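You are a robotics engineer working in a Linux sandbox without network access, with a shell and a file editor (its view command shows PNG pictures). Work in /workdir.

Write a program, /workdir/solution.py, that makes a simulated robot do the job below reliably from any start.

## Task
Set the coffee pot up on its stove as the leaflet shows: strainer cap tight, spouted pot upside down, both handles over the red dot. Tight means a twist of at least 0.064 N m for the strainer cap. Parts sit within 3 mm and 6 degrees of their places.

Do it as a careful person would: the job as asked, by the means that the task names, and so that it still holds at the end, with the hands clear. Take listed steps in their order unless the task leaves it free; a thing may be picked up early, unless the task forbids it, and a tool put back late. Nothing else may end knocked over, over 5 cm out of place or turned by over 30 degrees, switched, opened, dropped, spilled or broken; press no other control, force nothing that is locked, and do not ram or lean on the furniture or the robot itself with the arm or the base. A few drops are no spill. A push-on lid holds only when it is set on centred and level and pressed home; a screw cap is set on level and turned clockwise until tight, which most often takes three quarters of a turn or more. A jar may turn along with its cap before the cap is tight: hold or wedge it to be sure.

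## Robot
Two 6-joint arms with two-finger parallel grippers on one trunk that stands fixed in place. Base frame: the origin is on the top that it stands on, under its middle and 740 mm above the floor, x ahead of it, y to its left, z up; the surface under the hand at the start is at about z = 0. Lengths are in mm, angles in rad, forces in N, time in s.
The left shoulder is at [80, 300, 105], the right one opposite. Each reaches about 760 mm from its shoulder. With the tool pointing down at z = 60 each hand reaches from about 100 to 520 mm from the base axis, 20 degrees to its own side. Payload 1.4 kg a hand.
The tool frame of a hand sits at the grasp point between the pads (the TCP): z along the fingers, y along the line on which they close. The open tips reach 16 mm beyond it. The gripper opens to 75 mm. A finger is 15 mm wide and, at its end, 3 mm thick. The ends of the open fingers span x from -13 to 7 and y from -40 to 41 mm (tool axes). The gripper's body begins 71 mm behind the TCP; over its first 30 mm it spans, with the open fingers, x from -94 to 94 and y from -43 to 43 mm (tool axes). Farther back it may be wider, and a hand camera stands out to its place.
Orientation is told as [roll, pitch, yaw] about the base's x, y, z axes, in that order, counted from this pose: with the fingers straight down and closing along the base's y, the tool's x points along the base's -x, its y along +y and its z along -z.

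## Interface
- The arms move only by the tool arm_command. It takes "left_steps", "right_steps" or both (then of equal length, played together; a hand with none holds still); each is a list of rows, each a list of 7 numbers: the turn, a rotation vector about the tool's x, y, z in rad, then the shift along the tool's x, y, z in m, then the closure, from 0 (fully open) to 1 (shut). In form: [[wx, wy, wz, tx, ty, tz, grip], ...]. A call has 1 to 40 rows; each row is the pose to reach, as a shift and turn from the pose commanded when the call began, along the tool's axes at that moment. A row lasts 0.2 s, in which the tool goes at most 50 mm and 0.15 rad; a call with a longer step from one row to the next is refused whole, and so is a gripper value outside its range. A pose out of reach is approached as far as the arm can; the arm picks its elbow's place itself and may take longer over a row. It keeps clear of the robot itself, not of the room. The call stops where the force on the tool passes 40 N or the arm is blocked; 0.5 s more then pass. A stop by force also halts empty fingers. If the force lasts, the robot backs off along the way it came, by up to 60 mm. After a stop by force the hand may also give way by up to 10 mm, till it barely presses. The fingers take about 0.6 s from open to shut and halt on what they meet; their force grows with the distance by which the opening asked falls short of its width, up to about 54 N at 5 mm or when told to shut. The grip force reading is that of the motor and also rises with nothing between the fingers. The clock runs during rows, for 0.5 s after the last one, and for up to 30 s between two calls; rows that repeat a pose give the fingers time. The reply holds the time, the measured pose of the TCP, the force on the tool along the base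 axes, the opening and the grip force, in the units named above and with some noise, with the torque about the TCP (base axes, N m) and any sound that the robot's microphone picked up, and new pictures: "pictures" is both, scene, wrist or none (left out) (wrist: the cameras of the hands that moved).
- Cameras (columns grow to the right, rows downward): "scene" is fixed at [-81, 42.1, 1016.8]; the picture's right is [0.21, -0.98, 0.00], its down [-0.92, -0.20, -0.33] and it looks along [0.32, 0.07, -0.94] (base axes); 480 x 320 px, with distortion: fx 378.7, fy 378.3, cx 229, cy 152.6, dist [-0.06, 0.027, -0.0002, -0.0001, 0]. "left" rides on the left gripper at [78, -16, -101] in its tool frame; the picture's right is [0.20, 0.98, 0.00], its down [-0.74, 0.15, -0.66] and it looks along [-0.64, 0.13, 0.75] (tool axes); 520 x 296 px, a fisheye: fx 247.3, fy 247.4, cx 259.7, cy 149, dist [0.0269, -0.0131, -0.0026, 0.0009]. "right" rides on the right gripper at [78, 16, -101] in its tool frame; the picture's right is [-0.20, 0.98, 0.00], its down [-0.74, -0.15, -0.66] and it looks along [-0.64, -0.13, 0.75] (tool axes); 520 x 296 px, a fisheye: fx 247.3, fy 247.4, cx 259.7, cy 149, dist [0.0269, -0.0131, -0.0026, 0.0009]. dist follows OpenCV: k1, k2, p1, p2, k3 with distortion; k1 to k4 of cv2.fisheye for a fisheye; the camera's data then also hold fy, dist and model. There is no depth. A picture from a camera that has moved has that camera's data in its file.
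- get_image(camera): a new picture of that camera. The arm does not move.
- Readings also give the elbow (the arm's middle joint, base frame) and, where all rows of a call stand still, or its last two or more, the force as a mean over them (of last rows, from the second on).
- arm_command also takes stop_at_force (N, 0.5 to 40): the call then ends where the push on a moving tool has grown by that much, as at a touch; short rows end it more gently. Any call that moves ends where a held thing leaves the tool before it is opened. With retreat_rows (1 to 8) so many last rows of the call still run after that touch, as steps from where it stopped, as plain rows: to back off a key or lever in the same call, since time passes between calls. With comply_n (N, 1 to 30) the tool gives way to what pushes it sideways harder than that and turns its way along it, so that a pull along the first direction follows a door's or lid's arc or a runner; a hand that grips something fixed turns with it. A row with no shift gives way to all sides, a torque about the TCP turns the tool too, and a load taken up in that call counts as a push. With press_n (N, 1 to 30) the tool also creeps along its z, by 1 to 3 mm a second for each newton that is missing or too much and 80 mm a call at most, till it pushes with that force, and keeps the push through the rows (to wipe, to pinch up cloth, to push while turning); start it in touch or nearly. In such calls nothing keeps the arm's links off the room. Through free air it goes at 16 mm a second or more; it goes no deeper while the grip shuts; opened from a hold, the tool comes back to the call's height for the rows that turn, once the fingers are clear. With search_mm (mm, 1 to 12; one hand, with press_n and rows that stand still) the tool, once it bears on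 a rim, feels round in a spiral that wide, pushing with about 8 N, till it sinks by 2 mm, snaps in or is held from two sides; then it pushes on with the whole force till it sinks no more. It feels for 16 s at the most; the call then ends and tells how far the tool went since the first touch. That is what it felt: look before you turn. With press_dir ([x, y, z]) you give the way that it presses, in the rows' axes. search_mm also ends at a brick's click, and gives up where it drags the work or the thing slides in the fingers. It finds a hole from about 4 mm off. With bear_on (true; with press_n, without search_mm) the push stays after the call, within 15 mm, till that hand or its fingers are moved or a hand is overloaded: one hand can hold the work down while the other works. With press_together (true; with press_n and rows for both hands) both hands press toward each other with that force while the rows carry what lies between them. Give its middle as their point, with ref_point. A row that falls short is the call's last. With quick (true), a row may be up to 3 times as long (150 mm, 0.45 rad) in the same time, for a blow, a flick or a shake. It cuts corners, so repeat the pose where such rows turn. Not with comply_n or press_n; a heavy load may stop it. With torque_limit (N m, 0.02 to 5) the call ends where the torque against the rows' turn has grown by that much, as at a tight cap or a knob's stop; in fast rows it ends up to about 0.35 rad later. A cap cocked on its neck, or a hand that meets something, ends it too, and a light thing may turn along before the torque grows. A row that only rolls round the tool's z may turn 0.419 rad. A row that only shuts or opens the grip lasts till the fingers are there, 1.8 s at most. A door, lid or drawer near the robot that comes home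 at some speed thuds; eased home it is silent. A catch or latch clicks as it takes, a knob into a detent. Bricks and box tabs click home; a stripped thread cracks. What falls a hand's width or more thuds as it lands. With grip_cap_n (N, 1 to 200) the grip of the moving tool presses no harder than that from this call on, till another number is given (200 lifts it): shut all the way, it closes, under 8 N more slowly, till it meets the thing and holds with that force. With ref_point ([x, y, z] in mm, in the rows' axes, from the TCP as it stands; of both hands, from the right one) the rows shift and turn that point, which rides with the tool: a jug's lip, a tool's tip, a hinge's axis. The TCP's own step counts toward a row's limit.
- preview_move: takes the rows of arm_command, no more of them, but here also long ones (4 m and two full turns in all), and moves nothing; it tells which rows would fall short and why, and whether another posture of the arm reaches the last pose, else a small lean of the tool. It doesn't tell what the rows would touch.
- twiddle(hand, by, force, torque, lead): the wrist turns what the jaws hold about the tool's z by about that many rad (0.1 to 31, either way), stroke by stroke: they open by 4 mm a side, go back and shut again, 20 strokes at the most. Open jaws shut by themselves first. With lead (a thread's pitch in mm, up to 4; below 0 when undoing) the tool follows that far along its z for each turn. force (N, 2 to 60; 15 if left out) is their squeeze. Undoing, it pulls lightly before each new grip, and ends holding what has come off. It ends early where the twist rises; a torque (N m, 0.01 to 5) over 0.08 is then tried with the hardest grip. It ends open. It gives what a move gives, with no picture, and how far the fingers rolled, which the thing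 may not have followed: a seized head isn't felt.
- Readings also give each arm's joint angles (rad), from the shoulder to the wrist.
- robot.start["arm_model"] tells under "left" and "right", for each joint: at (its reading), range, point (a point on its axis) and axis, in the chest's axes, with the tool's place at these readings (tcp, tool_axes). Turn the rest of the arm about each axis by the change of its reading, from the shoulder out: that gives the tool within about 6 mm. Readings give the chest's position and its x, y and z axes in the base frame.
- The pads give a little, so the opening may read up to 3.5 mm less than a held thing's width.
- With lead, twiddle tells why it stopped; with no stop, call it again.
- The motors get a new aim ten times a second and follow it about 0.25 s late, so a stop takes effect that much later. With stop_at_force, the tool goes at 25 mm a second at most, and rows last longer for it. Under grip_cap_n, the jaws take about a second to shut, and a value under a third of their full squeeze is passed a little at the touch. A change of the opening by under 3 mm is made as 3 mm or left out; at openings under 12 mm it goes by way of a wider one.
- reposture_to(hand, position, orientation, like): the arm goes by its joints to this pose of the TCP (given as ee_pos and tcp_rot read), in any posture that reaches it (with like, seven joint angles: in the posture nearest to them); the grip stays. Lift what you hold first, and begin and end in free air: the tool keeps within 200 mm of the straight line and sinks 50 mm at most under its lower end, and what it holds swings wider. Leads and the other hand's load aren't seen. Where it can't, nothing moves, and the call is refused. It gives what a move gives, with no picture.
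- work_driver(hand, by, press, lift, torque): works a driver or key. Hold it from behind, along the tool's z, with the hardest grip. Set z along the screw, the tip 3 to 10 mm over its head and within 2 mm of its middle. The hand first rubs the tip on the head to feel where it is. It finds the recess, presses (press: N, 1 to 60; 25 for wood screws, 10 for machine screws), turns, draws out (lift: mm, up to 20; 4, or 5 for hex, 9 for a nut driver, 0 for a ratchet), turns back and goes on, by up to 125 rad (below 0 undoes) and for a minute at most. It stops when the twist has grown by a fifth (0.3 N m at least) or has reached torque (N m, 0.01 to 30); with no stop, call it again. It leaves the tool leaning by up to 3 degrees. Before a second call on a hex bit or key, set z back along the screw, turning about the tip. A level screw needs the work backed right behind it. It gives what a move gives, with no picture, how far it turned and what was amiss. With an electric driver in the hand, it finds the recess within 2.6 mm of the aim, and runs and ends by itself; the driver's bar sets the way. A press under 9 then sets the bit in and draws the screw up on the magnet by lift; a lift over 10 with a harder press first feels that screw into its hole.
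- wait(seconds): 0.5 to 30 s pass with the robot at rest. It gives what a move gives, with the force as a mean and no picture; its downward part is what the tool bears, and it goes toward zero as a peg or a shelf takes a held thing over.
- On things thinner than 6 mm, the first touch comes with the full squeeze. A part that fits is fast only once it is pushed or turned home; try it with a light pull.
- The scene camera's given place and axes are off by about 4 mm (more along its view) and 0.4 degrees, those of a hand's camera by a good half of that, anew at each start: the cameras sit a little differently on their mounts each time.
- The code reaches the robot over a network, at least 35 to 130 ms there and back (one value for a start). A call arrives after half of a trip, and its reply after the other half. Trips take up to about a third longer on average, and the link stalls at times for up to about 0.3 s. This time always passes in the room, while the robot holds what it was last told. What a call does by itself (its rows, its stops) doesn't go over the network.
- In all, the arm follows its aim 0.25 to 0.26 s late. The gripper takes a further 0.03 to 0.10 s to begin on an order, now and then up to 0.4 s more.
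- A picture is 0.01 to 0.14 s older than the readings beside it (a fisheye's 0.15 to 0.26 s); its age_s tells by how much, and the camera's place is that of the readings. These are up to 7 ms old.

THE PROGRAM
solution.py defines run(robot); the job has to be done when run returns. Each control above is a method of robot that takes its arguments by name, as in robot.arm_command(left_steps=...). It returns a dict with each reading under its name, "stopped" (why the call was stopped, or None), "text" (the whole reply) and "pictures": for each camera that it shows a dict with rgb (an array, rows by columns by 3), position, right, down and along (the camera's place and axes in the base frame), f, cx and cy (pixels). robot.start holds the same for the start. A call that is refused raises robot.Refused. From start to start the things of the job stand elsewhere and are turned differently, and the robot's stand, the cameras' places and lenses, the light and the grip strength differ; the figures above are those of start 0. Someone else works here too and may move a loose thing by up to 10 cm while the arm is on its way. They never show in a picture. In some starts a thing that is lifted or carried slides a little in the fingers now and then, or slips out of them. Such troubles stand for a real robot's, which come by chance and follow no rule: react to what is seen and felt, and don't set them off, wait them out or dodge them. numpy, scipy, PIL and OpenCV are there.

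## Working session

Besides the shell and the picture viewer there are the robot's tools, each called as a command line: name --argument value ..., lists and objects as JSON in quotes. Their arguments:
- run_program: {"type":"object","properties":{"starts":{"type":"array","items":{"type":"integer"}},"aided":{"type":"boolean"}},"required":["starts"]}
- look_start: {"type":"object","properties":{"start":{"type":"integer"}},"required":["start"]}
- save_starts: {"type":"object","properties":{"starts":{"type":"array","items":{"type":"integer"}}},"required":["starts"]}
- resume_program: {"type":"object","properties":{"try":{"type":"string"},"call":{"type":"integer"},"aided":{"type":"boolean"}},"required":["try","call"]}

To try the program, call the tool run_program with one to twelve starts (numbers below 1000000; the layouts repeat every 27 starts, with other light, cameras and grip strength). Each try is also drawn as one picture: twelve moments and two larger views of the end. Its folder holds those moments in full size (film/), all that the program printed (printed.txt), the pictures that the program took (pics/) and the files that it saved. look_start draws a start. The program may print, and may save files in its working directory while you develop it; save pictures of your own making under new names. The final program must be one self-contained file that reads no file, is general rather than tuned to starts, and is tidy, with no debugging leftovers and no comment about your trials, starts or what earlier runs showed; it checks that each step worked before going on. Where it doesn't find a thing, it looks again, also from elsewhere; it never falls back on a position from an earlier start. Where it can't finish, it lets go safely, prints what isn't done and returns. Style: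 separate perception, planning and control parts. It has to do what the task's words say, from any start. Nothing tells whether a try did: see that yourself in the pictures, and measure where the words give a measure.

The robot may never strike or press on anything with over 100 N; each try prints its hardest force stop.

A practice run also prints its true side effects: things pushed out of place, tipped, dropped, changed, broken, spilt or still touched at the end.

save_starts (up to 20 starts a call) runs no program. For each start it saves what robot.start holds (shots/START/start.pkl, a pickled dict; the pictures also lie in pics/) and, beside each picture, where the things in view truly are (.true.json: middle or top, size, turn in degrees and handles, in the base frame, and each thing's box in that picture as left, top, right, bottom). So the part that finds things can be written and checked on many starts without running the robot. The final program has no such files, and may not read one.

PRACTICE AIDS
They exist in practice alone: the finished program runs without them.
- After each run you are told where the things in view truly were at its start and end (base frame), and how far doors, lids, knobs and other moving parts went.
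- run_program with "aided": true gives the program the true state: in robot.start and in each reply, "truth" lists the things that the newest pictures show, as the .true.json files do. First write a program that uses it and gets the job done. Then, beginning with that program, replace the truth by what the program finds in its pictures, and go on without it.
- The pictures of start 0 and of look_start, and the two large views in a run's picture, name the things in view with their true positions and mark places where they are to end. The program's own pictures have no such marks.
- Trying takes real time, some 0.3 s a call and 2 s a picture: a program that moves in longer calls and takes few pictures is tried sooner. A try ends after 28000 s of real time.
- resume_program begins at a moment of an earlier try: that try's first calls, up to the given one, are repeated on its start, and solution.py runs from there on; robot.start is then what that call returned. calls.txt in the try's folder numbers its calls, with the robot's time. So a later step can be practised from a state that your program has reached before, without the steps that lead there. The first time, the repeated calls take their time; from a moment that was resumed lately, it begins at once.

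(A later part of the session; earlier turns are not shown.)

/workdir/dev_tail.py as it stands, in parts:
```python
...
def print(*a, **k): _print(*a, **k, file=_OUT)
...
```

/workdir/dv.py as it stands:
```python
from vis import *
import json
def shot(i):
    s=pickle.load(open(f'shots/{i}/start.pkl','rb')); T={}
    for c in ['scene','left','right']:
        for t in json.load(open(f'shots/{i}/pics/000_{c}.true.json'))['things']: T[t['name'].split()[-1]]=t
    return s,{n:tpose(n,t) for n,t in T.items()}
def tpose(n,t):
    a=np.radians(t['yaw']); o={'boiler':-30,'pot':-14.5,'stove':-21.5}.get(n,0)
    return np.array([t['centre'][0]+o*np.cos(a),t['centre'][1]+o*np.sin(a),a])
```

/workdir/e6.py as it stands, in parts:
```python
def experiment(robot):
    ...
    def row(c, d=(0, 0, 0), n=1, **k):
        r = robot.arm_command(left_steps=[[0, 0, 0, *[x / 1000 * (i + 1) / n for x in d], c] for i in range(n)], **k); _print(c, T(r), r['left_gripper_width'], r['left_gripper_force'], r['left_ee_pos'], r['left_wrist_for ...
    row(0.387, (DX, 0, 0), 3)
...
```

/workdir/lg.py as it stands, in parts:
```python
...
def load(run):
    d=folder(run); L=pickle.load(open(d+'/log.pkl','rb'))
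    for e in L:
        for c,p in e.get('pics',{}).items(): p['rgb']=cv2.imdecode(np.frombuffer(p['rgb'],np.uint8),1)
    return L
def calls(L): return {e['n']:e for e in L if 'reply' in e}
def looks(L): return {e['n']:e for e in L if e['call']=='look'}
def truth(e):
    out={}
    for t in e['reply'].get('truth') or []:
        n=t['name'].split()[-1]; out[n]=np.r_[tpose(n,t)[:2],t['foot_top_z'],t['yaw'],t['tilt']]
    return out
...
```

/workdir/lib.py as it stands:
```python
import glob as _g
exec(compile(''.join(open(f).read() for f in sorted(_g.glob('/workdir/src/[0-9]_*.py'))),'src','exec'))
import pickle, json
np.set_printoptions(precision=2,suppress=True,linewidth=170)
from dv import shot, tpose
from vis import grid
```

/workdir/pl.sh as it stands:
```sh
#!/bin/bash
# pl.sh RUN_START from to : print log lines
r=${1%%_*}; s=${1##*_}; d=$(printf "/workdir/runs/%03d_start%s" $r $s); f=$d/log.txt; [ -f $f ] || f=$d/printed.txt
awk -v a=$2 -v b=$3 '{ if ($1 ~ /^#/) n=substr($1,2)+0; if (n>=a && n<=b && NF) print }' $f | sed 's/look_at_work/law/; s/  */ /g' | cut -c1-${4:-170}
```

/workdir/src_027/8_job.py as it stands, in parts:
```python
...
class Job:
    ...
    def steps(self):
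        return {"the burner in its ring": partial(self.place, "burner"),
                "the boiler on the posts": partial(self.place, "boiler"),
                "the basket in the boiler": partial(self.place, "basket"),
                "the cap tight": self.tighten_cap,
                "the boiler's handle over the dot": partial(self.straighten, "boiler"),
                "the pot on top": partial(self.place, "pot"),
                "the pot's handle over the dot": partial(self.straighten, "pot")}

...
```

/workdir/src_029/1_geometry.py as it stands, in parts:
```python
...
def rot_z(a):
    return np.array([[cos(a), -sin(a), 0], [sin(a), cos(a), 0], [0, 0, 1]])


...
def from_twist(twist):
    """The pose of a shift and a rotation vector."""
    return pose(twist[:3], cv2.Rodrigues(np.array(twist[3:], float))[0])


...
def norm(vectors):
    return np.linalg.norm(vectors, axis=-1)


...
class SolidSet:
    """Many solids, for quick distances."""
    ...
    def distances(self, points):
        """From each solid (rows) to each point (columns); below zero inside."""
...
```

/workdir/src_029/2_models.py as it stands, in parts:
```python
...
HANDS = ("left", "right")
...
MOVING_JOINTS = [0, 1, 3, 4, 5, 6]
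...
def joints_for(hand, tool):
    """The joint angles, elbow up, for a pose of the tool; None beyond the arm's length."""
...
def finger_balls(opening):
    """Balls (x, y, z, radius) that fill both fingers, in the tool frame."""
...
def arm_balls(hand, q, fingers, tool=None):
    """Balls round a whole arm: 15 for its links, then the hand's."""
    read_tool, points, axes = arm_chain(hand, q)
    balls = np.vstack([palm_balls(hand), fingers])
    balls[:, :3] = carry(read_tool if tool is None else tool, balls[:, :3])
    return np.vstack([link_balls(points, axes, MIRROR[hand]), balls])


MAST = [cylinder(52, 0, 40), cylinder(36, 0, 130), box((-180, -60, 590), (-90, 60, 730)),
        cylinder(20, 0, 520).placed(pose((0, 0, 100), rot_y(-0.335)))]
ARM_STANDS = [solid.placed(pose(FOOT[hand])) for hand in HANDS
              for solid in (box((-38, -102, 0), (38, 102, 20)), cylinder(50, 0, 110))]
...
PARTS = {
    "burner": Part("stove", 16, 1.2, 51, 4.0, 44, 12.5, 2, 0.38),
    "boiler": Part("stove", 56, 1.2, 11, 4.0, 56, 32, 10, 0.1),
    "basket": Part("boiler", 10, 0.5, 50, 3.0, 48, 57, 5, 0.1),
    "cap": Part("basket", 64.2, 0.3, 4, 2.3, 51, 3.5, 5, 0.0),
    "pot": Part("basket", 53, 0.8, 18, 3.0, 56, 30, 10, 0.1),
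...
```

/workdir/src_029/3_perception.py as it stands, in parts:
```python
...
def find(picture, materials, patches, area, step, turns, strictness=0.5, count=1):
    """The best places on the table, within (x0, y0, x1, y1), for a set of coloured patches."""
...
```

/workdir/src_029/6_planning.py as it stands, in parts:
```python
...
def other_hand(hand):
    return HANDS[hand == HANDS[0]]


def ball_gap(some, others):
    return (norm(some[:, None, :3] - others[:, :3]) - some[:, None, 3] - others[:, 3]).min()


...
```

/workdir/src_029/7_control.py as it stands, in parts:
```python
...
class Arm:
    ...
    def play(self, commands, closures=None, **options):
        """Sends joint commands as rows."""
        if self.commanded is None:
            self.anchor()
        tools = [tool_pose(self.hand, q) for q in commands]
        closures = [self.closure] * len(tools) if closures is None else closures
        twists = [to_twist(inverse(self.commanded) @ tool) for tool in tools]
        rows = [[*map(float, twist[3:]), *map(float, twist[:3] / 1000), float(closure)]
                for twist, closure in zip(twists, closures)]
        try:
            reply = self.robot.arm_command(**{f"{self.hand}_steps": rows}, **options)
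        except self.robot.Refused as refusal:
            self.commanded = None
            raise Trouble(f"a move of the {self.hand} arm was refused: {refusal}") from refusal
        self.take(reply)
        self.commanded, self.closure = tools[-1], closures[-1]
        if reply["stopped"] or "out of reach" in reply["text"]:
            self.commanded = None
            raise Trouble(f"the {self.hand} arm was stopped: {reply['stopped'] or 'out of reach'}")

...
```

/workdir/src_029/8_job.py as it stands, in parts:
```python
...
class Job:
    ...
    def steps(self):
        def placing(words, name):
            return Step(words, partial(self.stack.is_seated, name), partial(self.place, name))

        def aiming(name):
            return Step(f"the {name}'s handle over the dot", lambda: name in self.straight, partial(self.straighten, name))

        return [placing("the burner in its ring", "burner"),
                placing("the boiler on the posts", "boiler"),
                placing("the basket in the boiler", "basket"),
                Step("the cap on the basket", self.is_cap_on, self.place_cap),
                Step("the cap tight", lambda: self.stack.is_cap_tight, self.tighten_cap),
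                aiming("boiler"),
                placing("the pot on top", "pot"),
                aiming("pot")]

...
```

```bash
cd /workdir && ./pl.sh 29_12 176 186 220; python3 lg.py 29_12 180,181,182,183 1.3 t
```

```text
#176 straighten l boiler | boi 0.62/24/0 boi 0.62/24/0 sto 0.80/51/1 bas 1.00/21/0 cap 0.97/64/0 MISS [-0.3 -0. -0. ] y-0.1 t-0.1 true [0.4 0.4 0. ] y-1 t0
#176 checkpoint the pot on top
#177 check l pot | pot 1.00/66/0 
#178 check l pot | pot 0.97/69/1 
#179 check l pot | pot 0.90/68/2 
#181 grip l pot | pot 0.91/43/1 
#182 lift l pot | pot 0.06/44/2 pot 0.21/42/2 NOT SEEN {'pot'} 
#182 checkpoint pot held left lean 0.38 merit 30
#183 law l pot,basket | pot 0.03/44/2 pot 0.23/42/4 cap 0.00/24/0 NOT SEEN {'pot', 'basket'} MISS [-7.9 6.3 39. ] y-0.2 t2.7 true [-25.9 27.8 17. ] y0 t3
#183 TROUBLE ('the pot cannot be made out in the fingers',) put_on<bring<place<work<run<run
Setback: the pot cannot be made out in the fingers
#185 put_down l pot | pot 0.03/44/2 pot 0.10/42/2 NOT SEEN {'pot'} 
180 {'stove': [182.0, 54.0, 0.0, 67.0, 154.0, 0.0], 'burner': [182.0, 54.0, 16.0, 40.0, -91.0, 0.0], 'boiler': [182.0, 53.0, 56.0, 116.0, 153.0, 0.0], 'basket': [182.0, 53.0, 66.0, 134.0, -78.0, 0.0], 'pot': [206.0, -192.0, 0.0, 60.0, 90.0, 0.0], 'cap': [182.0, 53.0, 124.0, 137.0, -67.0, 0.0]}
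181 {'stove': [182.0, 54.0, 0.0, 67.0, 154.0, 0.0], 'burner': [182.0, 54.0, 16.0, 40.0, -91.0, 0.0], 'boiler': [182.0, 53.0, 56.0, 116.0, 153.0, 0.0], 'basket': [182.0, 53.0, 66.0, 134.0, -78.0, 0.0], 'pot': [207.0, -194.0, 0.0, 60.0, 90.0, 0.0], 'cap': [182.0, 53.0, 124.0, 137.0, -67.0, 0.0]}
182 {'stove': [182.0, 54.0, 0.0, 67.0, 154.0, 0.0], 'burner': [182.0, 54.0, 16.0, 40.0, -91.0, 0.0], 'boiler': [182.0, 53.0, 56.0, 116.0, 153.0, 0.0], 'basket': [182.0, 53.0, 66.0, 134.0, -78.0, 0.0], 'pot': [205.0, -198.0, 3.0, 63.0, 90.0, 0.0], 'cap': [182.0, 53.0, 124.0, 137.0, -67.0, 0.0]}
183 {'stove': [182.0, 54.0, 0.0, 67.0, 154.0, 0.0], 'burner': [182.0, 54.0, 16.0, 40.0, -91.0, 0.0], 'boiler': [184.0, 71.0, 32.0, 140.0, 171.0, 29.0], 'basket': [179.0, 78.0, 63.0, 150.0, -65.0, 29.0], 'pot': [190.0, 42.0, 133.0, 202.0, 154.0, 3.0], 'cap': [173.0, 92.0, 113.0, 153.0, -52.0, 29.0]}Traceback (most recent call last):
  File "/workdir/lg.py", line 33, in <module>
    cv2.imwrite('v/a.png',grid([draw(L,n,sc) for n in ns],3 if sc<=1 else 2))
                                ~~~~^^^^^^^^
  File "/workdir/lg.py", line 23, in draw
    c=calls(L)[n]; im=cv2.resize(list(c['pics'].values())[0]['rgb'][...,::-1],None,fx=scale,fy=scale,interpolation=cv2.INTER_CUBIC).copy()
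                                      ~^^^^^^^^
KeyError: 'pics'
```

```bash
cd /workdir && python3 lg.py 29_12 179,181,182,183 1.3; python3 - <<'E'
from lg import *
L=load('29_8'); C=calls(L)
for n,e in C.items():
    if 'out of reach' in e['reply']['text']:
        t=e['reply']['text']; i=t.find('out of reach'); print(n,e['where'],repr(t[max(0,i-200):i+300])); break
L=load('29_13'); C=calls(L)
for n,e in C.items():
    if 'out of reach' in e['reply']['text']:
        t=e['reply']['text']; i=t.find('out of reach'); print(n,e['where'],repr(t[max(0,i-200):i+300]))
L=load('29_12'); C=calls(L)
for n in (181,182,183): print(n, C[n]['reply']['left_gripper_width'],C[n]['reply']['left_gripper_force'],C[n]['reply']['left_ee_pos'], C[n]['reply']['text'][:200])
E
```

```text
179 
181 
182 
183 
22 reach_for<bring<place "_wrist_torque: [0.04, -0.04, 0.01]\nright_gripper_width: 75.0\nright_gripper_force: 0.0\nright_joint angles: [1.396, 0.733, 0.0, 1.108, 0.946, 1.332, -0.62]\nright_elbow: [94.0, -106.0, 301.0]\nright hand out of reach, approached as far as the arm can: row 4 (row 4: the arm would meet the robot's body; short by 3.0 mm and 0.0 rad)\nright joints allow a turn about the tool's z of: [0.0, -1.222]\nchest position: [0.1, -0.0, 105.1]\nchest axes: [[1.0, 0.0, 0.0], [0.0, 1.0, 0.0], [0.0, 0.0, 1.0]]"
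89 reach_for<bring<place "eft_wrist_torque: [0.05, -0.05, -0.01]\nleft_gripper_width: 75.1\nleft_gripper_force: 0.0\nleft_joint angles: [2.016, -0.538, 0.0, 2.382, 1.23, 1.464, -0.984]\nleft_elbow: [110.1, 404.1, 332.1]\nleft hand out of reach, approached as far as the arm can: row 3 (row 3: the arm would meet the robot's body; short by 14.0 mm and 0.0 rad)\nright_ee_pos: [266.2, -409.2, 230.6]\nright_tcp_rot: [-0.014, -0.475, -0.475]\nright_wrist_force: [-0.6, 0.0, 0.1]\nright_wrist_torque: [0.01, 0.0, -0.02]\nright_gripper_width"
93 reach_for<bring<place "\nleft_wrist_torque: [0.01, 0.0, 0.01]\nleft_gripper_width: 75.1\nleft_gripper_force: 0.0\nleft_joint angles: [2.005, -0.529, 0.0, 2.382, 1.223, 1.461, -0.993]\nleft_elbow: [108.1, 402.9, 333.1]\nleft hand out of reach, approached as far as the arm can: row 3 (row 3: the arm would meet the robot's body; short by 12.0 mm and 0.0 rad)\nright_ee_pos: [266.2, -409.2, 230.6]\nright_tcp_rot: [-0.014, -0.474, -0.476]\nright_wrist_force: [-1.0, 0.9, 0.3]\nright_wrist_torque: [-0.02, -0.02, -0.01]\nright_gripper_wi"
181 55.0 51.0 [195.9, -205.0, 62.5] time_s: 461.2
left_ee_pos: [195.9, -205.0, 62.5]
left_tcp_rot: [0.037, -0.436, -1.934]
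left_wrist_force: [-1.2, 5.3, -0.6]
left_mean force: [-1.96, 6.29, -0.15]
left_wrist_torque: [-0.05, -0.04, -0.03
182 55.0 50.4 [197.0, -204.8, 85.2] time_s: 463.8
left_ee_pos: [197.0, -204.8, 85.2]
left_tcp_rot: [0.033, -0.433, -1.93]
left_wrist_force: [1.6, -5.0, 0.7]
left_wrist_torque: [0.04, 0.04, -0.01]
left_gripper_width: 55.0
left_gripper_fo
183 55.0 50.1 [180.0, 37.9, 214.4] time_s: 470.0
left_ee_pos: [180.0, 37.9, 214.4]
left_tcp_rot: [-0.051, -0.48, -0.777]
left_wrist_force: [-0.9, 0.5, 1.1]
left_wrist_torque: [0.01, -0.03, -0.03]
left_gripper_width: 55.0
left_gripper_f
```

View /workdir/v/a.png

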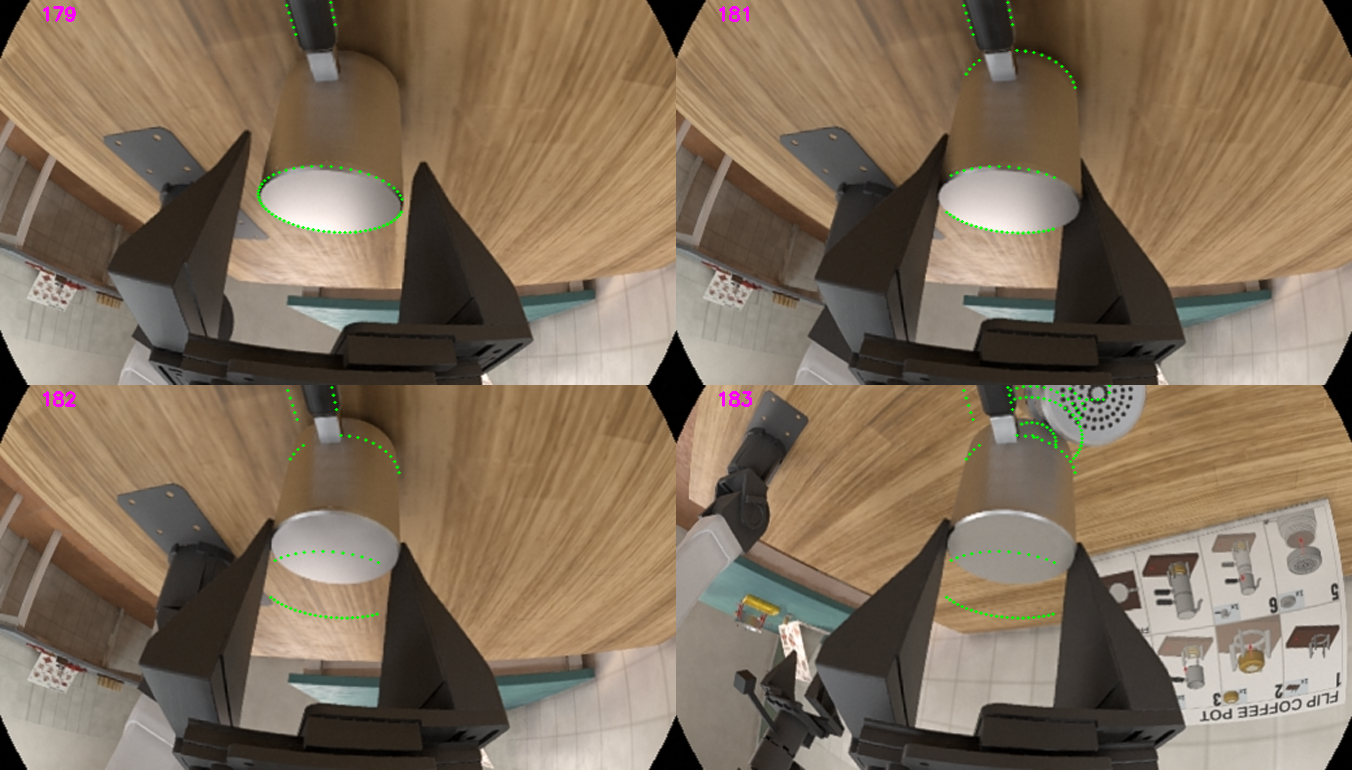

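```bash
cd /workdir && cat > t_slide.py <<'E'
from lg import *
import os
for d in sorted(glob.glob('runs/0[2-9]*_start*')):
    if not os.path.exists(d+'/log.pkl') or int(d[5:8])<int(sys.argv[1]): continue
    try: L=pickle.load(open(d+'/log.pkl','rb'))
    except Exception as x: print(d,x); continue
    C=calls(L); cur=None; out=[]; held=0
    for n,e in C.items():
        r=e['reply']
        if r.get('stopped') and 'left' in str(r['stopped']) and 'tool' in str(r['stopped']): out.append('#%d OUT(%s) z%.0f'%(n,e['where'].split('<')[0], max(r['left_ee_pos'][2] if r['left_gripper_force']>1 else 0, r['right_ee_pos'][2] if r['right_gripper_force']>1 else 0)))
        T=truth(e) if r.get('truth') else {}
        for h in HANDS:
            if r[h+'_gripper_force']>20 and 'turn' not in e['where'] and 'tighten' not in e['where']:
                p=np.array(r[h+'_ee_pos'])
                c=[(norm(T[k][:2]-p[:2])+abs(T[k][3]-p[2]),k) for k in T if k in PARTS]
                if cur is None or cur[0]!=h or n-cur[3]>1:
                    if c and min(c)[0]<50: k=min(c)[1]; cur=[h,k,T[k][3]-p[2],n,r['time_s']]; held+=1
                else:
                    cur[3]=n
                    if cur[1] in T and e.get('pics'):
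                        dz=T[cur[1]][3]-p[2]
                        if dz-cur[2]<-5: out.append('#%d %s %s %.0f t%.0f @%.0fs'%(n,cur[1],e['where'].split('<')[0],dz-cur[2],T[cur[1]][5],r['time_s']-cur[4]))
                        cur[2]=dz
    print(d[5:],held,'; '.join(out))
E
python3 t_slide.py 20
```

```text
020_start1 0 Traceback (most recent call last):
  File "/workdir/t_slide.py", line 13, in <module>
    if r[h+'_gripper_force']>20 and 'turn' not in e['where'] and 'tighten' not in e['where']:
       ~^^^^^^^^^^^^^^^^^^^^
KeyError: 'left_gripper_force'
```

```bash
cd /workdir && sed -i "s/if r\[h+'_gripper_force'\]>20/if r.get(h+'_gripper_force',0)>20/; s/for h in HANDS:/for h in HANDS if 'left_ee_pos' in r else ():/" t_slide.py && python3 t_slide.py 20 2>&1 | cut -c1-260
```

```text
020_start1 0 
021_start0 11 
021_start1 7 #26 OUT(lift) z0
021_start2 4 
021_start3 13 
021_start4 2 
021_start5 6 #26 burner put_on -7 t1 @7s
022_start5 1 
023_start5 1 
024_start5 1 
runs/025_start0 Ran out of input
runs/025_start1 Ran out of input
runs/025_start2 Ran out of input
runs/025_start3 Ran out of input
runs/025_start4 Ran out of input
runs/025_start5 Ran out of input
026_start1 3 
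026_start2 9 
026_start3 7 #190 pot put_down -7 t0 @16s
026_start4 12 
026_start5 7 #60 OUT(lift) z0; #96 cap put_on -7 t1 @13s; #210 OUT(put_down) z0
027_start4 0 
028_start2 6 
028_start4 5 
028_start6 6 
028_start7 5 
029_start0 6 #207 pot put_on -10 t1 @25s
029_start1 6 
029_start10 5 
029_start11 3 #63 OUT(put_on) z0
029_start12 6 #182 pot lift -20 t0 @3s; #185 pot put_down -7 t1 @15s
029_start13 8 #60 OUT(grip) z77
029_start14 5 
029_start2 5 
029_start3 7 
029_start5 6 
029_start8 0 
029_start9 5 #87 cap put_on -7 t0 @10s
```

```bash
cd /workdir && cat t_keep2.py; ls *.pkl runs/*/*.pkl | grep -v log.pkl | head -20; cat lib.py | head -30
```

```text
from lib import *
import re,collections
P=pickle.load(open('runs/027_start4/probe.pkl','rb'))
L=pickle.load(open('runs/027_start4/log.pkl','rb'))
r=[e for e in L if 'reply' in e][-1]['reply']
Q={h:np.array(r[h+'_joint angles'])[MOVING_JOINTS] for h in HANDS}; print(Q)
OB={h:arm_balls(h,Q[h],finger_balls(75)) for h in HANDS}
sol=SolidSet(MAST); st=SolidSet(ARM_STANDS)
def gaps(h,T):
    q=joints_for(h,T)
    if q is None: return np.full(4,999.)
    b=arm_balls(h,q,finger_balls(75),T)
    return np.array([(sol.distances(b[2:,:3])-b[2:,3]).min(),(st.distances(b[13:,:3])-b[13:,3]).min(),ball_gap(b[:7],b[13:]),ball_gap(b[2:],OB[other_hand(h)])])
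F=[];H=[]
for h,T,t in P:
    m=re.search(r'\(row (\d+): ([^;]*)',t)
    k=int(m.group(1))-1 if m else 16
    F+=[gaps(h,x) for x in T[7:k]]
    if m and 'meet' in m.group(2):
        H.append((m.group(2)[19:],np.min([gaps(h,x) for x in straight_line(T[k-1],T[k])],0),T[k][:3,3]))
F=np.array(F)
print('free minima',np.sort(F,0)[[0,3,10,30]].round(0))
for w,g,p in H:
    if 'other' in w or (g[0]>0 and g[2]>0): print(w,g.round(0),p.round(0))
print('F3',gaps('left',tool_pose('left',np.array([1.517,.42,1.237,1.208,1.986,.869]))),tool_pose('left',np.array([1.517,.42,1.237,1.208,1.986,.869]))[:3,3])
print('-----')
L=pickle.load(open('/workdir/runs/026_start4/log.pkl','rb'))
for e in L:
    if 'reply' in e and 146<=e['n']<=150 and e['call']=='arm_command':
        c=e['cmd']['left']; rows=e['args']['left_steps']
        for row in (rows[0],rows[1],rows[-1]):
            T=c@from_twist(np.r_[np.array(row[3:6])*1000,row[:3]]); q=joints_for('left',T); b=arm_balls('left',q,finger_balls(50),T)
            d=sol.distances(b[2:,:3])-b[2:,3]; i,j=np.unravel_index(d.argmin(),d.shape)
            print(e['n'],T[:3,3].round(0),q,d.min().round(0),i,j+2,b[j+2].round(0))
        print([l for l in e['reply']['text'].splitlines() if 'reach' in l])
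ba5.pkl
runs/027_start4/probe.pkl
import glob as _g
exec(compile(''.join(open(f).read() for f in sorted(_g.glob('/workdir/src/[0-9]_*.py'))),'src','exec'))
import pickle, json
np.set_printoptions(precision=2,suppress=True,linewidth=170)
from dv import shot, tpose
from vis import grid
```

```bash
cd /workdir && cat > t_keep3.py <<'E'
from lg import *
sol=SolidSet(MAST); st=SolidSet(ARM_STANDS)
def show(h,T,oq,tag):
    q=joints_for(h,T); b=arm_balls(h,q,finger_balls(75),T)
    d=sol.distances(b[2:,:3])-b[2:,3]; i,j=np.unravel_index(d.argmin(),d.shape)
    e=st.distances(b[13:,:3])-b[13:,3]; k,l=np.unravel_index(e.argmin(),e.shape)
    ob=arm_balls(other_hand(h),oq,finger_balls(75))
    D=norm(b[:7,None,:3]-b[13:,:3])-b[:7,None,3]-b[13:,3]; u,v=np.unravel_index(D.argmin(),D.shape)
    print(tag,h,T[:3,3].round(0),q,'mast %.0f (s%d b%d %s)'%(d.min(),i,j+2,b[j+2].round(0)),'stand %.0f (s%d b%d %s)'%(e.min(),k,l+13,b[l+13].round(0)),'self %.0f (%d,%d)'%(D.min(),u,v+13),'other %.0f'%ball_gap(b[2:],ob))
for run,ns in (('29_8',(22,)),('29_13',(89,93))):
    L=load(run); C=calls(L)
    for n in ns:
        e=C[n]; h='left' if 'left_steps' in e['args'] else 'right'; c=e['cmd'][h]
        oq=np.array(e['reply'][other_hand(h)+'_joint angles'])[MOVING_JOINTS]
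        for k,row in enumerate(e['args'][h+'_steps'][:5]): show(h,c@from_twist(np.r_[np.array(row[3:6])*1000,row[:3]]),oq,'%d row%d'%(n,k+1))
E
python3 t_keep3.py; python3 t_keep2.py 2>&1 | sed -n 1,45p | cut -c1-150
```

```text
22 row1 right [130. 192.  55.] [ 1.401  0.737  1.095  0.97   1.331 -0.619] mast 113 (s3 b6 [  93. -105.  300.   54.]) stand 27 (s0 b29 [ 91. 181.  44.   2.]) self 189 (6,27) other 27
22 row2 right [129. 193.  53.] [ 1.402  0.741  1.099  0.961  1.331 -0.617] mast 112 (s3 b6 [  93. -105.  300.   54.]) stand 24 (s0 b29 [ 90. 182.  41.   2.]) self 191 (6,27) other 25
22 row3 right [128. 194.  49.] [ 1.405  0.748  1.105  0.947  1.331 -0.614] mast 111 (s3 b6 [  93. -103.  299.   54.]) stand 20 (s0 b29 [ 89. 184.  37.   2.]) self 193 (6,27) other 23
22 row4 right [127. 196.  45.] [ 1.407  0.754  1.11   0.934  1.331 -0.611] mast 109 (s3 b6 [  93. -102.  297.   54.]) stand 16 (s0 b29 [ 88. 186.  33.   2.]) self 195 (6,27) other 20
22 row5 right [126. 197.  41.] [ 1.41   0.761  1.114  0.921  1.331 -0.608] mast 108 (s3 b6 [  92. -101.  296.   54.]) stand 12 (s0 b29 [ 87. 187.  29.   2.]) self 197 (6,27) other 18
89 row1 left [ 25. 176.  92.] [ 1.996 -0.539  2.333  1.288  1.463 -1.002] mast 66 (s3 b14 [-21. 121. 265.  40.]) stand 31 (s1 b86 [ 24. 221. 120.   7.]) self 17 (0,96) other 309
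89 row2 left [ 23. 176.  80.] [ 2.006 -0.533  2.376  1.239  1.463 -0.993] mast 65 (s3 b14 [-23. 121. 254.  40.]) stand 28 (s1 b96 [ 22. 222. 120.  10.]) self 15 (0,96) other 311
89 row3 left [ 19. 175.  63.] [ 2.02  -0.521  2.438  1.162  1.458 -0.98 ] mast 62 (s3 b14 [-27. 121. 237.  40.]) stand 25 (s1 b106 [ 17. 225. 118.  13.]) self 11 (0,106) other 316
89 row4 left [ 17. 175.  51.] [ 2.03  -0.508  2.478  1.108  1.458 -0.971] mast 61 (s3 b14 [-29. 121. 225.  40.]) stand 17 (s0 b32 [ 15. 214.  37.   2.]) self 11 (0,106) other 319
89 row5 left [ 16. 174.  46.] [ 2.035 -0.501  2.497  1.08   1.458 -0.967] mast 61 (s3 b14 [-30. 120. 220.  40.]) stand 12 (s0 b32 [ 14. 214.  31.   2.]) self 11 (0,116) other 321
93 row1 left [ 24. 175.  90.] [ 1.997 -0.528  2.335  1.282  1.464 -1.002] mast 64 (s3 b14 [-22. 120. 263.  40.]) stand 32 (s1 b86 [ 24. 220. 119.   7.]) self 17 (0,96) other 307
93 row2 left [ 23. 175.  79.] [ 2.006 -0.526  2.378  1.234  1.465 -0.994] mast 63 (s3 b14 [-24. 120. 252.  40.]) stand 29 (s1 b96 [ 22. 222. 119.  10.]) self 15 (0,106) other 310
93 row3 left [ 21. 174.  62.] [ 2.02  -0.517  2.439  1.159  1.466 -0.982] mast 62 (s3 b14 [-27. 120. 236.  40.]) stand 25 (s1 b106 [ 17. 224. 118.  13.]) self 11 (0,106) other 315
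93 row4 left [ 19. 174.  51.] [ 2.029 -0.508  2.479  1.108  1.467 -0.973] mast 61 (s3 b14 [-29. 120. 225.  40.]) stand 16 (s0 b32 [ 17. 213.  37.   2.]) self 11 (0,106) other 319
93 row5 left [ 18. 174.  46.] [ 2.033 -0.502  2.498  1.081  1.468 -0.969] mast 61 (s3 b14 [-29. 121. 220.  40.]) stand 11 (s0 b32 [ 16. 213.  31.   2.]) self 11 (0,116) other 321
{'left': array([-1.197, -0.34 ,  1.682,  1.295,  1.576, -0.002]), 'right': array([-1.199, -0.337,  1.681,  1.293,  1.574, -0.002])}
free minima [[-26.   1. -10.   3.]
 [-13.   5.  -7.   9.]
 [ -9.  11.  -4.  22.]
 [ -0.  18.   0.  42.]]
the robot's body [139.  -1.  38. 328.] [226. 401.  35.]
the robot's body [ 22.  19.  24. 244.] [ -6. 187.  55.]
the other arm [ 58.  54. 184. -17.] [ 112. -163.  125.]
the other arm [ 20.  45. 134. -25.] [  45. -156.   84.]
the other arm [  6.  85. 191.  -3.] [  56. -152.  166.]
the robot's body [ 15.  76.  60. 219.] [-56.  66. 173.]
the other arm [ 81.  83. 205.   3.] [ 136. -192.  195.]
the robot's body [ 70.  19.  22. 271.] [ 64. 158.  54.]
the other arm [ 59.  62. 171. -21.] [  91. -150.  129.]
the robot's body [ 52.  11.  18. 264.] [ 59. 148.  37.]
the robot's body [163.  13.   1. 358.] [135. 223.  94.]
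the other arm [ 40.  94. 175. -14.] [ 103. -142.  181.]
the robot's body [ 30.  31.  27. 298.] [ 47. 126.  27.]
the robot's body [104.   9.   7. 337.] [126. 186.  43.]
the other arm [ 32.  23. 213.  -9.] [ 106. -198.  116.]
the other arm [ 91.  75. 157. -23.] [ 138. -153.  134.]
the robot's body [ 50.  12.   1. 320.] [ 27. 164.  41.]
the robot's body [ 22. 164. 117.  34.] [ 33. -73. 187.]
the other arm [ 84.  60.  74. -17.] [ 120. -184.  141.]
the other arm [  0. 114. 148.  -1.] [  72. -101.  146.]
the other arm [ 61. 111. 201.  41.] [  48. -134.  185.]
the other arm [ 99.  62. 135.   8.] [110. 162.  94.]
the robot's body [ 15.  31.  18. 228.] [ 12. -70.  89.]
the other arm [111.  98. 177.  13.] [192. 192. 172.]
the robot's body [ 40. 147. 121. 149.] [ 70.   4. 213.]
the robot's body [116.  10.   1. 343.] [ 127. -195.   69.]
the other arm [124.  59. 209.  33.] [127. 198. 110.]
the other arm [ 20.  26. 205.  -4.] [ 89. 179.  77.]
the robot's body [  0.  57.  71. 250.] [ 20. -91.  46.]
the robot's body [ 39.  19.   8. 238.] [  93. -142.   32.]
the other arm [ 60. 129. 177.  41.] [ 55. 117. 190.]
the robot's body [129.  54.  50. 347.] [ 179. -161.   60.]
the other arm [ 57.  40. 148. -14.] [103. 189. 117.]
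the other arm [ 47. 103. 176.  -8.] [  3. 155. 203.]
the other arm [ 33.  95. 206.  -7.] [ 94. 167. 200.]
the other arm [ 64.  73. 153. -18.] [ 94. 141. 142.]
the other arm [ 50.  64. 152. -11.] [108. 161. 140.]
F3 [ 25.696 107.6   179.417   9.696] [ 118.599 -112.488  146.369]
-----
146 [ 117. -118.  179.] [1.531 0.495 0.996 1.415 2.034 1.062] 47.0 3 27 [ -6. -82. 232.  24.]
```

```bash
cd /workdir && cat t_scr4.py; python3 t_scr4.py 29 2>&1 | cut -c1-230 | head -70
```

```text
from lg import *
for d in sorted(glob.glob('runs/%03d_start*'%int(sys.argv[1])),key=lambda d:int(d.split('start')[1])):
    L=pickle.load(open(d+'/log.pkl','rb')); C=calls(L); prev=None; cum=np.zeros(3); s='';free=[]
    for n,e in C.items():
        if not e['where'].startswith('turn<'): continue
        T=truth(e); h='left' if 'left_steps' in e['args'] else 'right'; tw=e['reply'][h+'_wrist_torque'][2]
        if prev is None:
            T0=truth(C[n-1]); prev=np.array([T0[k][4] if k in T0 else np.nan for k in ('cap','basket','boiler')])
        y=np.array([T[k][4] if k in T else np.nan for k in ('cap','basket','boiler')])
        ok=~np.isnan(y-prev); cum[ok]+=((prev-y+90)%360-90)[ok]; prev=np.where(np.isnan(y),prev,y)
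        if 'draw_tight' in e['where']: s+=' %.2f(%d)'%(tw,cum[0]-cum[1])
        else: free.append(tw); light=cum.copy()
    if free: print(d[5:],'free %.2f max %.2f slip %d/%d'%(np.median(free),max(free),light[1],light[2]),s,'basket %d boiler %d'%tuple(cum[1:]))
029_start0 free 0.05 max 0.10 slip 2/2  0.07(708) 0.12(713) 0.05(717) 0.16(721) 0.15(721) basket 6 boiler 3
029_start1 free 0.05 max 0.08 slip 3/3  0.07(706) 0.07(711) 0.13(715) 0.11(719) 0.20(720) 0.19(721) basket 10 boiler 8
029_start2 free 0.06 max 0.14 slip 1/1  0.06(711) 0.09(715) 0.08(720) 0.07(721) 0.19(721) 0.18(720) basket 10 boiler 3
029_start3 free 0.06 max 0.09 slip 2/2  0.15(708) 0.14(713) basket 2 boiler 2
029_start5 free 0.05 max 0.11 slip 2/2  0.10(707) 0.18(712) 0.13(715) 0.21(719) 0.21(720) basket 7 boiler 6
029_start9 free 0.05 max 0.09 slip 4/3  0.06(704) 0.10(708) 0.11(713) 0.12(716) 0.20(719) 0.20(720) basket 10 boiler 4
029_start10 free 0.05 max 0.10 slip 2/2  0.12(709) 0.09(713) 0.10(718) 0.21(720) 0.22(720) basket 8 boiler 3
029_start12 free 0.06 max 0.09 slip 1/2  0.04(707) 0.08(711) 0.14(716) 0.14(720) basket 2 boiler 3
029_start13 free 0.05 max 0.09 slip 2/2  0.13(707) 0.12(711) 0.15(716) 0.17(719) basket 3 boiler 3
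029_start14 free 0.06 max 0.12 slip 3/2  0.10(709) 0.07(713) 0.15(718) 0.18(720) basket 5 boiler 5
```

```bash
cd /workdir && grep -h FINAL runs/02[89]_*/log.txt | cut -c1-140; cat > t_lat.py <<'E'
from lg import *
for d in sorted(glob.glob('runs/%03d_start*'%int(sys.argv[1])),key=lambda d:int(d.split('start')[1])):
    L=pickle.load(open(d+'/log.pkl','rb')); C=calls(L); s=''; K=looks(L)
    for e in L:
        if e['call']=='checkpoint' and e['label'] in('the basket in the boiler','the cap tight',"the boiler's handle over the dot","the pot on top","the pot's handle over the dot"):
            T=truth(C[e['n']]); v=e['state']['world']['value']
            if 'stove' in T and 'boiler' in T:
                f=lambda k:(rot_z(-radians(T['stove'][4]))[:2,:2]@(T[k][:2]-T['stove'][:2])).round(1)
                s+=' | %s boi %s est %s'%(e['label'][4:9],f('boiler'),v['boiler'][:2,3].round(1))
                if 'pot\'s' in e['label'] and 'pot' in T: s+=' pot %s est %s'%(f('pot'),(v['boiler']@v['basket']@v['pot'])[:2,3].round(1))
    print(d[5:],s.replace('  ',' '))
E
python3 t_lat.py 29 | cut -c1-260
```

```text
FINAL bur 0.6/16/y0/t0 boi 0.5/56/y0/t0 bas 1.3/66/y0/t0 cap 1.3/125/y-0/t0 pot 1.9/119/y0/t0 calls 209
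FINAL bur 0.7/16/y0/t0 boi 2.0/56/y-3/t0 bas 2.1/66/y-0/t0 cap 2.1/124/y-0/t0 pot 1.8/119/y0/t0 calls 193
FINAL bur 0.7/16/y0/t0 boi 0.6/56/y0/t0 bas 0.7/66/y0/t0 cap 0.7/124/y-0/t0 pot 0.8/119/y1/t0 calls 222
FINAL bur 1.5/16/y0/t0 boi 0.8/56/y-1/t0 bas 1.5/66/y-0/t0 cap 1.5/124/y0/t0 pot 2.1/119/y0/t0 calls 200
FINAL bur 1.2/16/y-0/t0 boi 1.7/56/y1/t0 bas 2.5/66/y-0/t0 cap 2.5/124/y-0/t0 pot 2.9/119/y0/t0 calls 242
FINAL bur 1.0/16/y-0/t0 boi 0.6/56/y-3/t0 bas 1.2/66/y-0/t0 cap 1.2/124/y0/t0 pot 1.4/119/y0/t0 calls 226
FINAL bur 0.6/16/y-0/t0 boi 1.3/56/y-2/t0 bas 0.6/66/y0/t0 cap 0.6/124/y0/t0 pot 0.7/119/y-1/t0 calls 214
FINAL boi 2.1/56/y1/t0 bas 97.7/-14/y0/t111 cap 157.7/0/y-0/t0 pot 248.7/0/y-155/t0 calls 232
FINAL boi 3.6/-11/y20/t52 bas 21.5/36/y0/t52 cap 46.1/76/y0/t52 pot 160.4/0/y-31/t0 calls 368
FINAL bur 0.5/16/y0/t0 boi 1.0/56/y-1/t0 bas 1.0/66/y0/t0 cap 1.0/124/y-0/t0 pot 1.9/119/y0/t0 calls 233
FINAL bur 1.3/16/y0/t0 boi 1.1/56/y-1/t0 bas 0.8/66/y-0/t0 cap 0.8/124/y0/t0 pot 0.8/119/y0/t0 calls 227
FINAL bur 0.9/16/y0/t0 boi 1.0/56/y-2/t0 bas 1.0/66/y0/t0 cap 1.0/124/y-0/t0 pot 1.4/119/y1/t0 calls 199
FINAL bur 0.9/16/y0/t0 boi 1.3/56/y0/t0 bas 2.4/66/y-0/t0 cap 2.4/124/y0/t0 pot 2.7/119/y0/t0 calls 232
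FINAL bur 0.7/16/y0/t0 boi 0.2/56/y-3/t0 bas 0.8/66/y0/t0 cap 0.8/124/y-0/t0 pot 1.1/119/y0/t0 calls 213
FINAL bur 134.8/0/y-0/t0 boi 213.5/0/y-28/t0 bas 222.2/0/y0/t0 cap 102.9/0/y-0/t0 pot 217.2/0/y159/t0 calls 58
FINAL bur 0.8/16/y0/t0 boi 1.5/56/y-1/t0 bas 0.8/66/y-0/t0 cap 0.8/124/y-0/t0 pot 1.2/119/y0/t0 calls 216
029_start0  | baske boi [ 0. -0.3] est [-0.3 0.1] | cap t boi [ 0.9 -0.7] est [ 0.4 -0.7] | boile boi [ 1.3 -0.5] est [ 0.8 -0.5] | pot o boi [ 1.3 -0.5] est [ 0.9 -0.5] | pot o boi [ 1.3 -0.5] est [ 1.1 -0.5] | pot's boi [ 1.3 -1. ] est [ 0.6 -0.4] pot [ 1.2 
029_start1  | baske boi [-0.1 0.8] est [-0.6 0.4] | cap t boi [-0.  1.8] est [-0.  1.2] | boile boi [ 0.3 -0.1] est [-0.1 -0.6] | pot o boi [0.5 0.3] est [-0.4 -0.1] | pot's boi [0.5 0.3] est [-0.4 0.3] pot [-0.9 1.1] est [-0.8 0.5]
029_start2  | baske boi [-0.  0.2] est [0.1 0.5] | cap t boi [-0.9 0.2] est [-0.9 0.8] | boile boi [-0.4 0.9] est [-0.3 1.5] | pot o boi [-0.4 0.9] est [-0.3 1.5] | pot's boi [-0.4 0.9] est [-0.2 0.7] pot [-0.7 1.2] est [-0.8 0.9]
029_start3  | baske boi [ 1.3 -0.2] est [ 0.4 -0.3] | cap t boi [0.8 0.7] est [ 0.7 -0.2] | boile boi [-0.  1.3] est [-0.2 1.5] | pot o boi [-0.  1.3] est [0.1 1.4] | pot's boi [-0.  1.3] est [0.1 0.9] pot [1.1 2.4] est [0.3 1.1]
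029_start5  | baske boi [-0.6 -0.3] est [-0.1 -0.2] | cap t boi [-0.6 -0.3] est [-0.5 -0.5] | boile boi [-0.1 -0.1] est [ 0.7 -0.7] | pot o boi [-0.1 -0.1] est [ 0.2 -0.7] | pot's boi [-0.1 -0.1] est [ 0.2 -0.3] pot [-1.1 -0.3] est [-0.1 -0.4]
029_start8 
029_start9  | baske boi [ 0.4 -0.2] est [ 0.2 -0.1] | cap t boi [ 0.4 -0.2] est [ 0.3 -0.4] | boile boi [-0.9 1.2] est [-1.1 1.5] | pot o boi [-0.9 1.2] est [-0.5 1.4] | pot's boi [-0.9 1.2] est [-0.1 0.7] pot [0. 1.2] est [-0.1 0.9]
029_start10  | baske boi [-0.7 1.2] est [-0.3 0.1] | cap t boi [-1.3 -0.2] est [-0.8 -0.5] | boile boi [-0.9 1. ] est [-0.  0.9] | pot o boi [-0.9 1. ] est [-0.1 0.7] | pot's boi [-0.9 1. ] est [-0. -0.4] pot [-0.6 0.3] est [-0.2 -0.8]
029_start11  | baske boi [-0.7 2. ] est [-0.5 1. ]
029_start12  | baske boi [-0.4 0.7] est [0.3 0.7] | cap t boi [0.5 1.1] est [-0.1 0.7] | boile boi [0.4 0.4] est [-0.3 0.2] | pot o boi [0.4 0.4] est [-0.3 -0. ] | pot o boi [ 0.1 -3.6] est [-0.3 -0. ]
029_start13  | baske boi [-0.5 0.1] est [-0.  0.1] | baske boi [-0.5 0.1] est [-0.2 0.1] | cap t boi [0.2 1.3] est [0.4 0.7] | boile boi [ 1. -0.] est [ 0.8 -0.4] | pot o boi [ 1. -0.] est [ 0.8 -0.4] | pot's boi [ 1. -0.] est [ 0.3 -0.1] pot [ 1.9 -0.3] est [
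029_start14  | baske boi [ 0.9 -0.1] est [0.3 0.3] | cap t boi [-0.5 -0.5] est [-1.  0.3] | boile boi [-0.8 -0.7] est [-1.1 0.3] | pot o boi [-0.8 -0.7] est [-0.9 0.2] | pot's boi [-0.8 -0.7] est [-0.3 0.3] pot [-0.8 -0.2] est [-0.5 0.7]
```

```bash
cd /workdir && cat > t_lat.py <<'E'
from lg import *
for d in sorted(glob.glob('runs/%03d_start*'%int(sys.argv[1])),key=lambda d:int(d.split('start')[1])):
    L=pickle.load(open(d+'/log.pkl','rb')); C=calls(L); s=''; K=looks(L)
    for n,e in K.items():
        if C[n]['where'].startswith('straighten'):
            T=truth(C[n]); v=e['after']['value']
            if 'stove' in T and 'basket' in T:
                f=lambda k:(rot_z(-radians(T['stove'][4]))[:2,:2]@(T[k][:2]-T['stove'][:2])).round(1)
                if e['first'][0]=='boiler': s+=' | bas %s est %s cap %s'%(f('basket'),(v['boiler']@v['basket'])[:2,3].round(1),(v['boiler']@v['basket']@v['cap'])[:2,3].round(1))
                elif 'pot' in T: s+=' | POT %s est %s'%(f('pot'),(v['boiler']@v['basket']@v['pot'])[:2,3].round(1))
    print(d[5:],s.replace('  ',' '))
E
python3 t_lat.py 29 | cut -c1-260;python3 t_lat.py 28 | cut -c1-260
```

```text
029_start0  | bas [ 1.8 -1.2] est [ 1. -0.5] cap [ 1. -0.5] | POT [ 1.2 -2.6] est [ 1. -0.9]
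029_start1  | bas [ 0.1 -1. ] est [-0.6 -0.7] cap [-0.6 -0.9] | POT [-0.9 1.1] est [-1.2 0.5]
029_start2  | bas [-0.1 1.8] est [-0.6 1.7] cap [-0.7 2. ] | POT [-0.7 1.2] est [-0.5 1.4]
029_start3  | bas [0.8 2.3] est [0.2 1.4] cap [0.3 1.4] | POT [1.1 2.4] est [0.5 1.4]
029_start5  | bas [-0.7 -0.5] est [ 0.1 -0.9] cap [ 0. -0.9] | POT [-1.1 -0.3] est [-0.1 -0.6]
029_start8 
029_start9  | bas [-1.3 1.1] est [-0.6 1.4] cap [-0.7 1.6] | POT [0. 1.2] est [0.1 1.2]
029_start10  | bas [0.1 1.8] est [-0.3 0.8] cap [-0.4 1. ] | bas [0.1 1.8] est [-0.3 0.8] cap [-0.3 1. ] | bas [0.1 1.8] est [-0.4 0.7] cap [-0.3 1. ] | POT [-0.6 0.3] est [-0. -0.7] | POT [-0.6 0.3] est [ 0.1 -0.7] | POT [-0.6 0.3] est [ 0.2 -0.7]
029_start11 
029_start12  | bas [0. 0.7] est [-0.2 0.1] cap [-0.3 0.2]
029_start13  | bas [ 0.9 -0.3] est [ 1.1 -0.4] cap [ 1. -0.5] | POT [ 1.9 -0.3] est [ 0.8 -0.2] | POT [ 1.9 -0.3] est [ 0.9 -0.2]
029_start14  | bas [-0.5 -0.6] est [-1.1 0.4] cap [-1.  0.4] | POT [-0.8 -0.2] est [-0.6 0.8]
028_start2  | bas [-1.8 0.8] est [-1.3 0.7] cap [-1.3 0.9] | POT [-1.5 -1.3] est [-1. -0.5]
028_start4  | bas [1.3 1.6] est [1.2 0.5] cap [1.1 0.5] | POT [0.9 1.6] est [0.7 0.2]
028_start6  | bas [-0.4 1.5] est [0.1 1.5] cap [0.1 1.8] | POT [-0.1 -0.8] est [ 0.1 -0.4]
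028_start7  | bas [ 1.3 -0.7] est [ 0.9 -0.5] cap [ 0.9 -0.7] | POT [ 1.8 -1.2] est [ 1.4 -0.8]
```

```bash
cd /workdir && ls runs/029_start11 runs/029_start11/film | head -40; python3 - <<'E'
from lg import *
L=load('29_11'); C=calls(L)
for n in range(60,68):
    r=C[n]['reply']; print(n,C[n]['where'],r.get('time_s'),r.get('left_ee_pos'),r.get('right_ee_pos'),r.get('left_gripper_width'),r.get('right_gripper_width'),r.get('stopped'),[ (t['centre'],t['tilt'],t['yaw'],t['foot_top_z']) for t in r.get('truth',[]) if 'basket' in t['name']])
print([(t['name'],t['centre'],t['yaw']) for t in C[60]['reply']['truth']])
E
```

```text
runs/029_start11:
calls.txt
film
film.png
log.pkl
log.txt
pics
printed.txt
solution.py

runs/029_start11/film:
00_0s.png
01_53s.png
02_134s.png
03_206s.png
04_262s.png
05_375s.png
06_424s.png
07_480s.png
08_515s.png
09_543s.png
10_631s.png
11_649s.png
60 grip<bring<place 162.6 [342.8, 405.8, 76.8] [268.4, -411.7, 232.3] 54.1 75.0 None [([345.0, 398.0, 34.0], 0, -175.0, [0.0, 68.0])]
61 grip<bring<place 164.4 [342.9, 405.7, 76.9] [268.4, -411.7, 232.3] 48.9 75.0 None [([346.0, 399.0, 34.0], 0, -171.0, [0.0, 68.0])]
62 lift<bring<place 167.3 [342.8, 405.5, 101.4] [268.4, -411.7, 232.3] 48.9 75.0 None [([345.0, 399.0, 58.0], 0, -171.0, [24.0, 92.0])]
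63 put_on<bring<place 171.9 [339.8, 187.2, 230.1] [268.3, -411.8, 232.3] 39.2 75.0 stopped in row 18 (left hand): the held thing left the tool; the commanded pose is now the measured one [([293.0, 53.0, 33.0], 111, -124.0, [-14.0, 80.0])]
64 free_hands<work<run 172.8 [339.7, 187.0, 230.1] [268.3, -411.8, 232.3] 39.2 75.0 None [([293.0, 53.0, 33.0], 111, -124.0, [-14.0, 80.0])]
65 free_hands<work<run 173.6 [339.7, 187.0, 230.1] [268.3, -411.8, 232.3] 39.2 75.0 None [([293.0, 53.0, 33.0], 111, -124.0, [-14.0, 80.0])]
66 free_hands<work<run 175.4 [340.0, 187.6, 230.3] [268.3, -411.8, 232.3] 75.0 75.0 None [([293.0, 53.0, 33.0], 111, -124.0, [-14.0, 80.0])]
67 searches<complete<work 178.8 [259.6, 418.7, 244.3] [268.3, -411.8, 232.3] 75.0 75.0 None [([293.0, 53.0, 33.0], 111, -124.0, [-14.0, 80.0])]
[('spirit stove', [179.0, 45.0, 34.0], 148.0), ('brass burner', [198.0, 33.0, 28.0], -44.0), ('water boiler', [171.0, 47.0, 86.0], 149.0), ('coffee basket', [345.0, 398.0, 34.0], -175.0), ('spouted pot', [397.0, -134.0, 30.0], -7.0), ('strainer cap', [349.0, 98.0, 6.0], -3.0), ('leaflet', [601.0, 28.0, 133.0], -90.0)]
```

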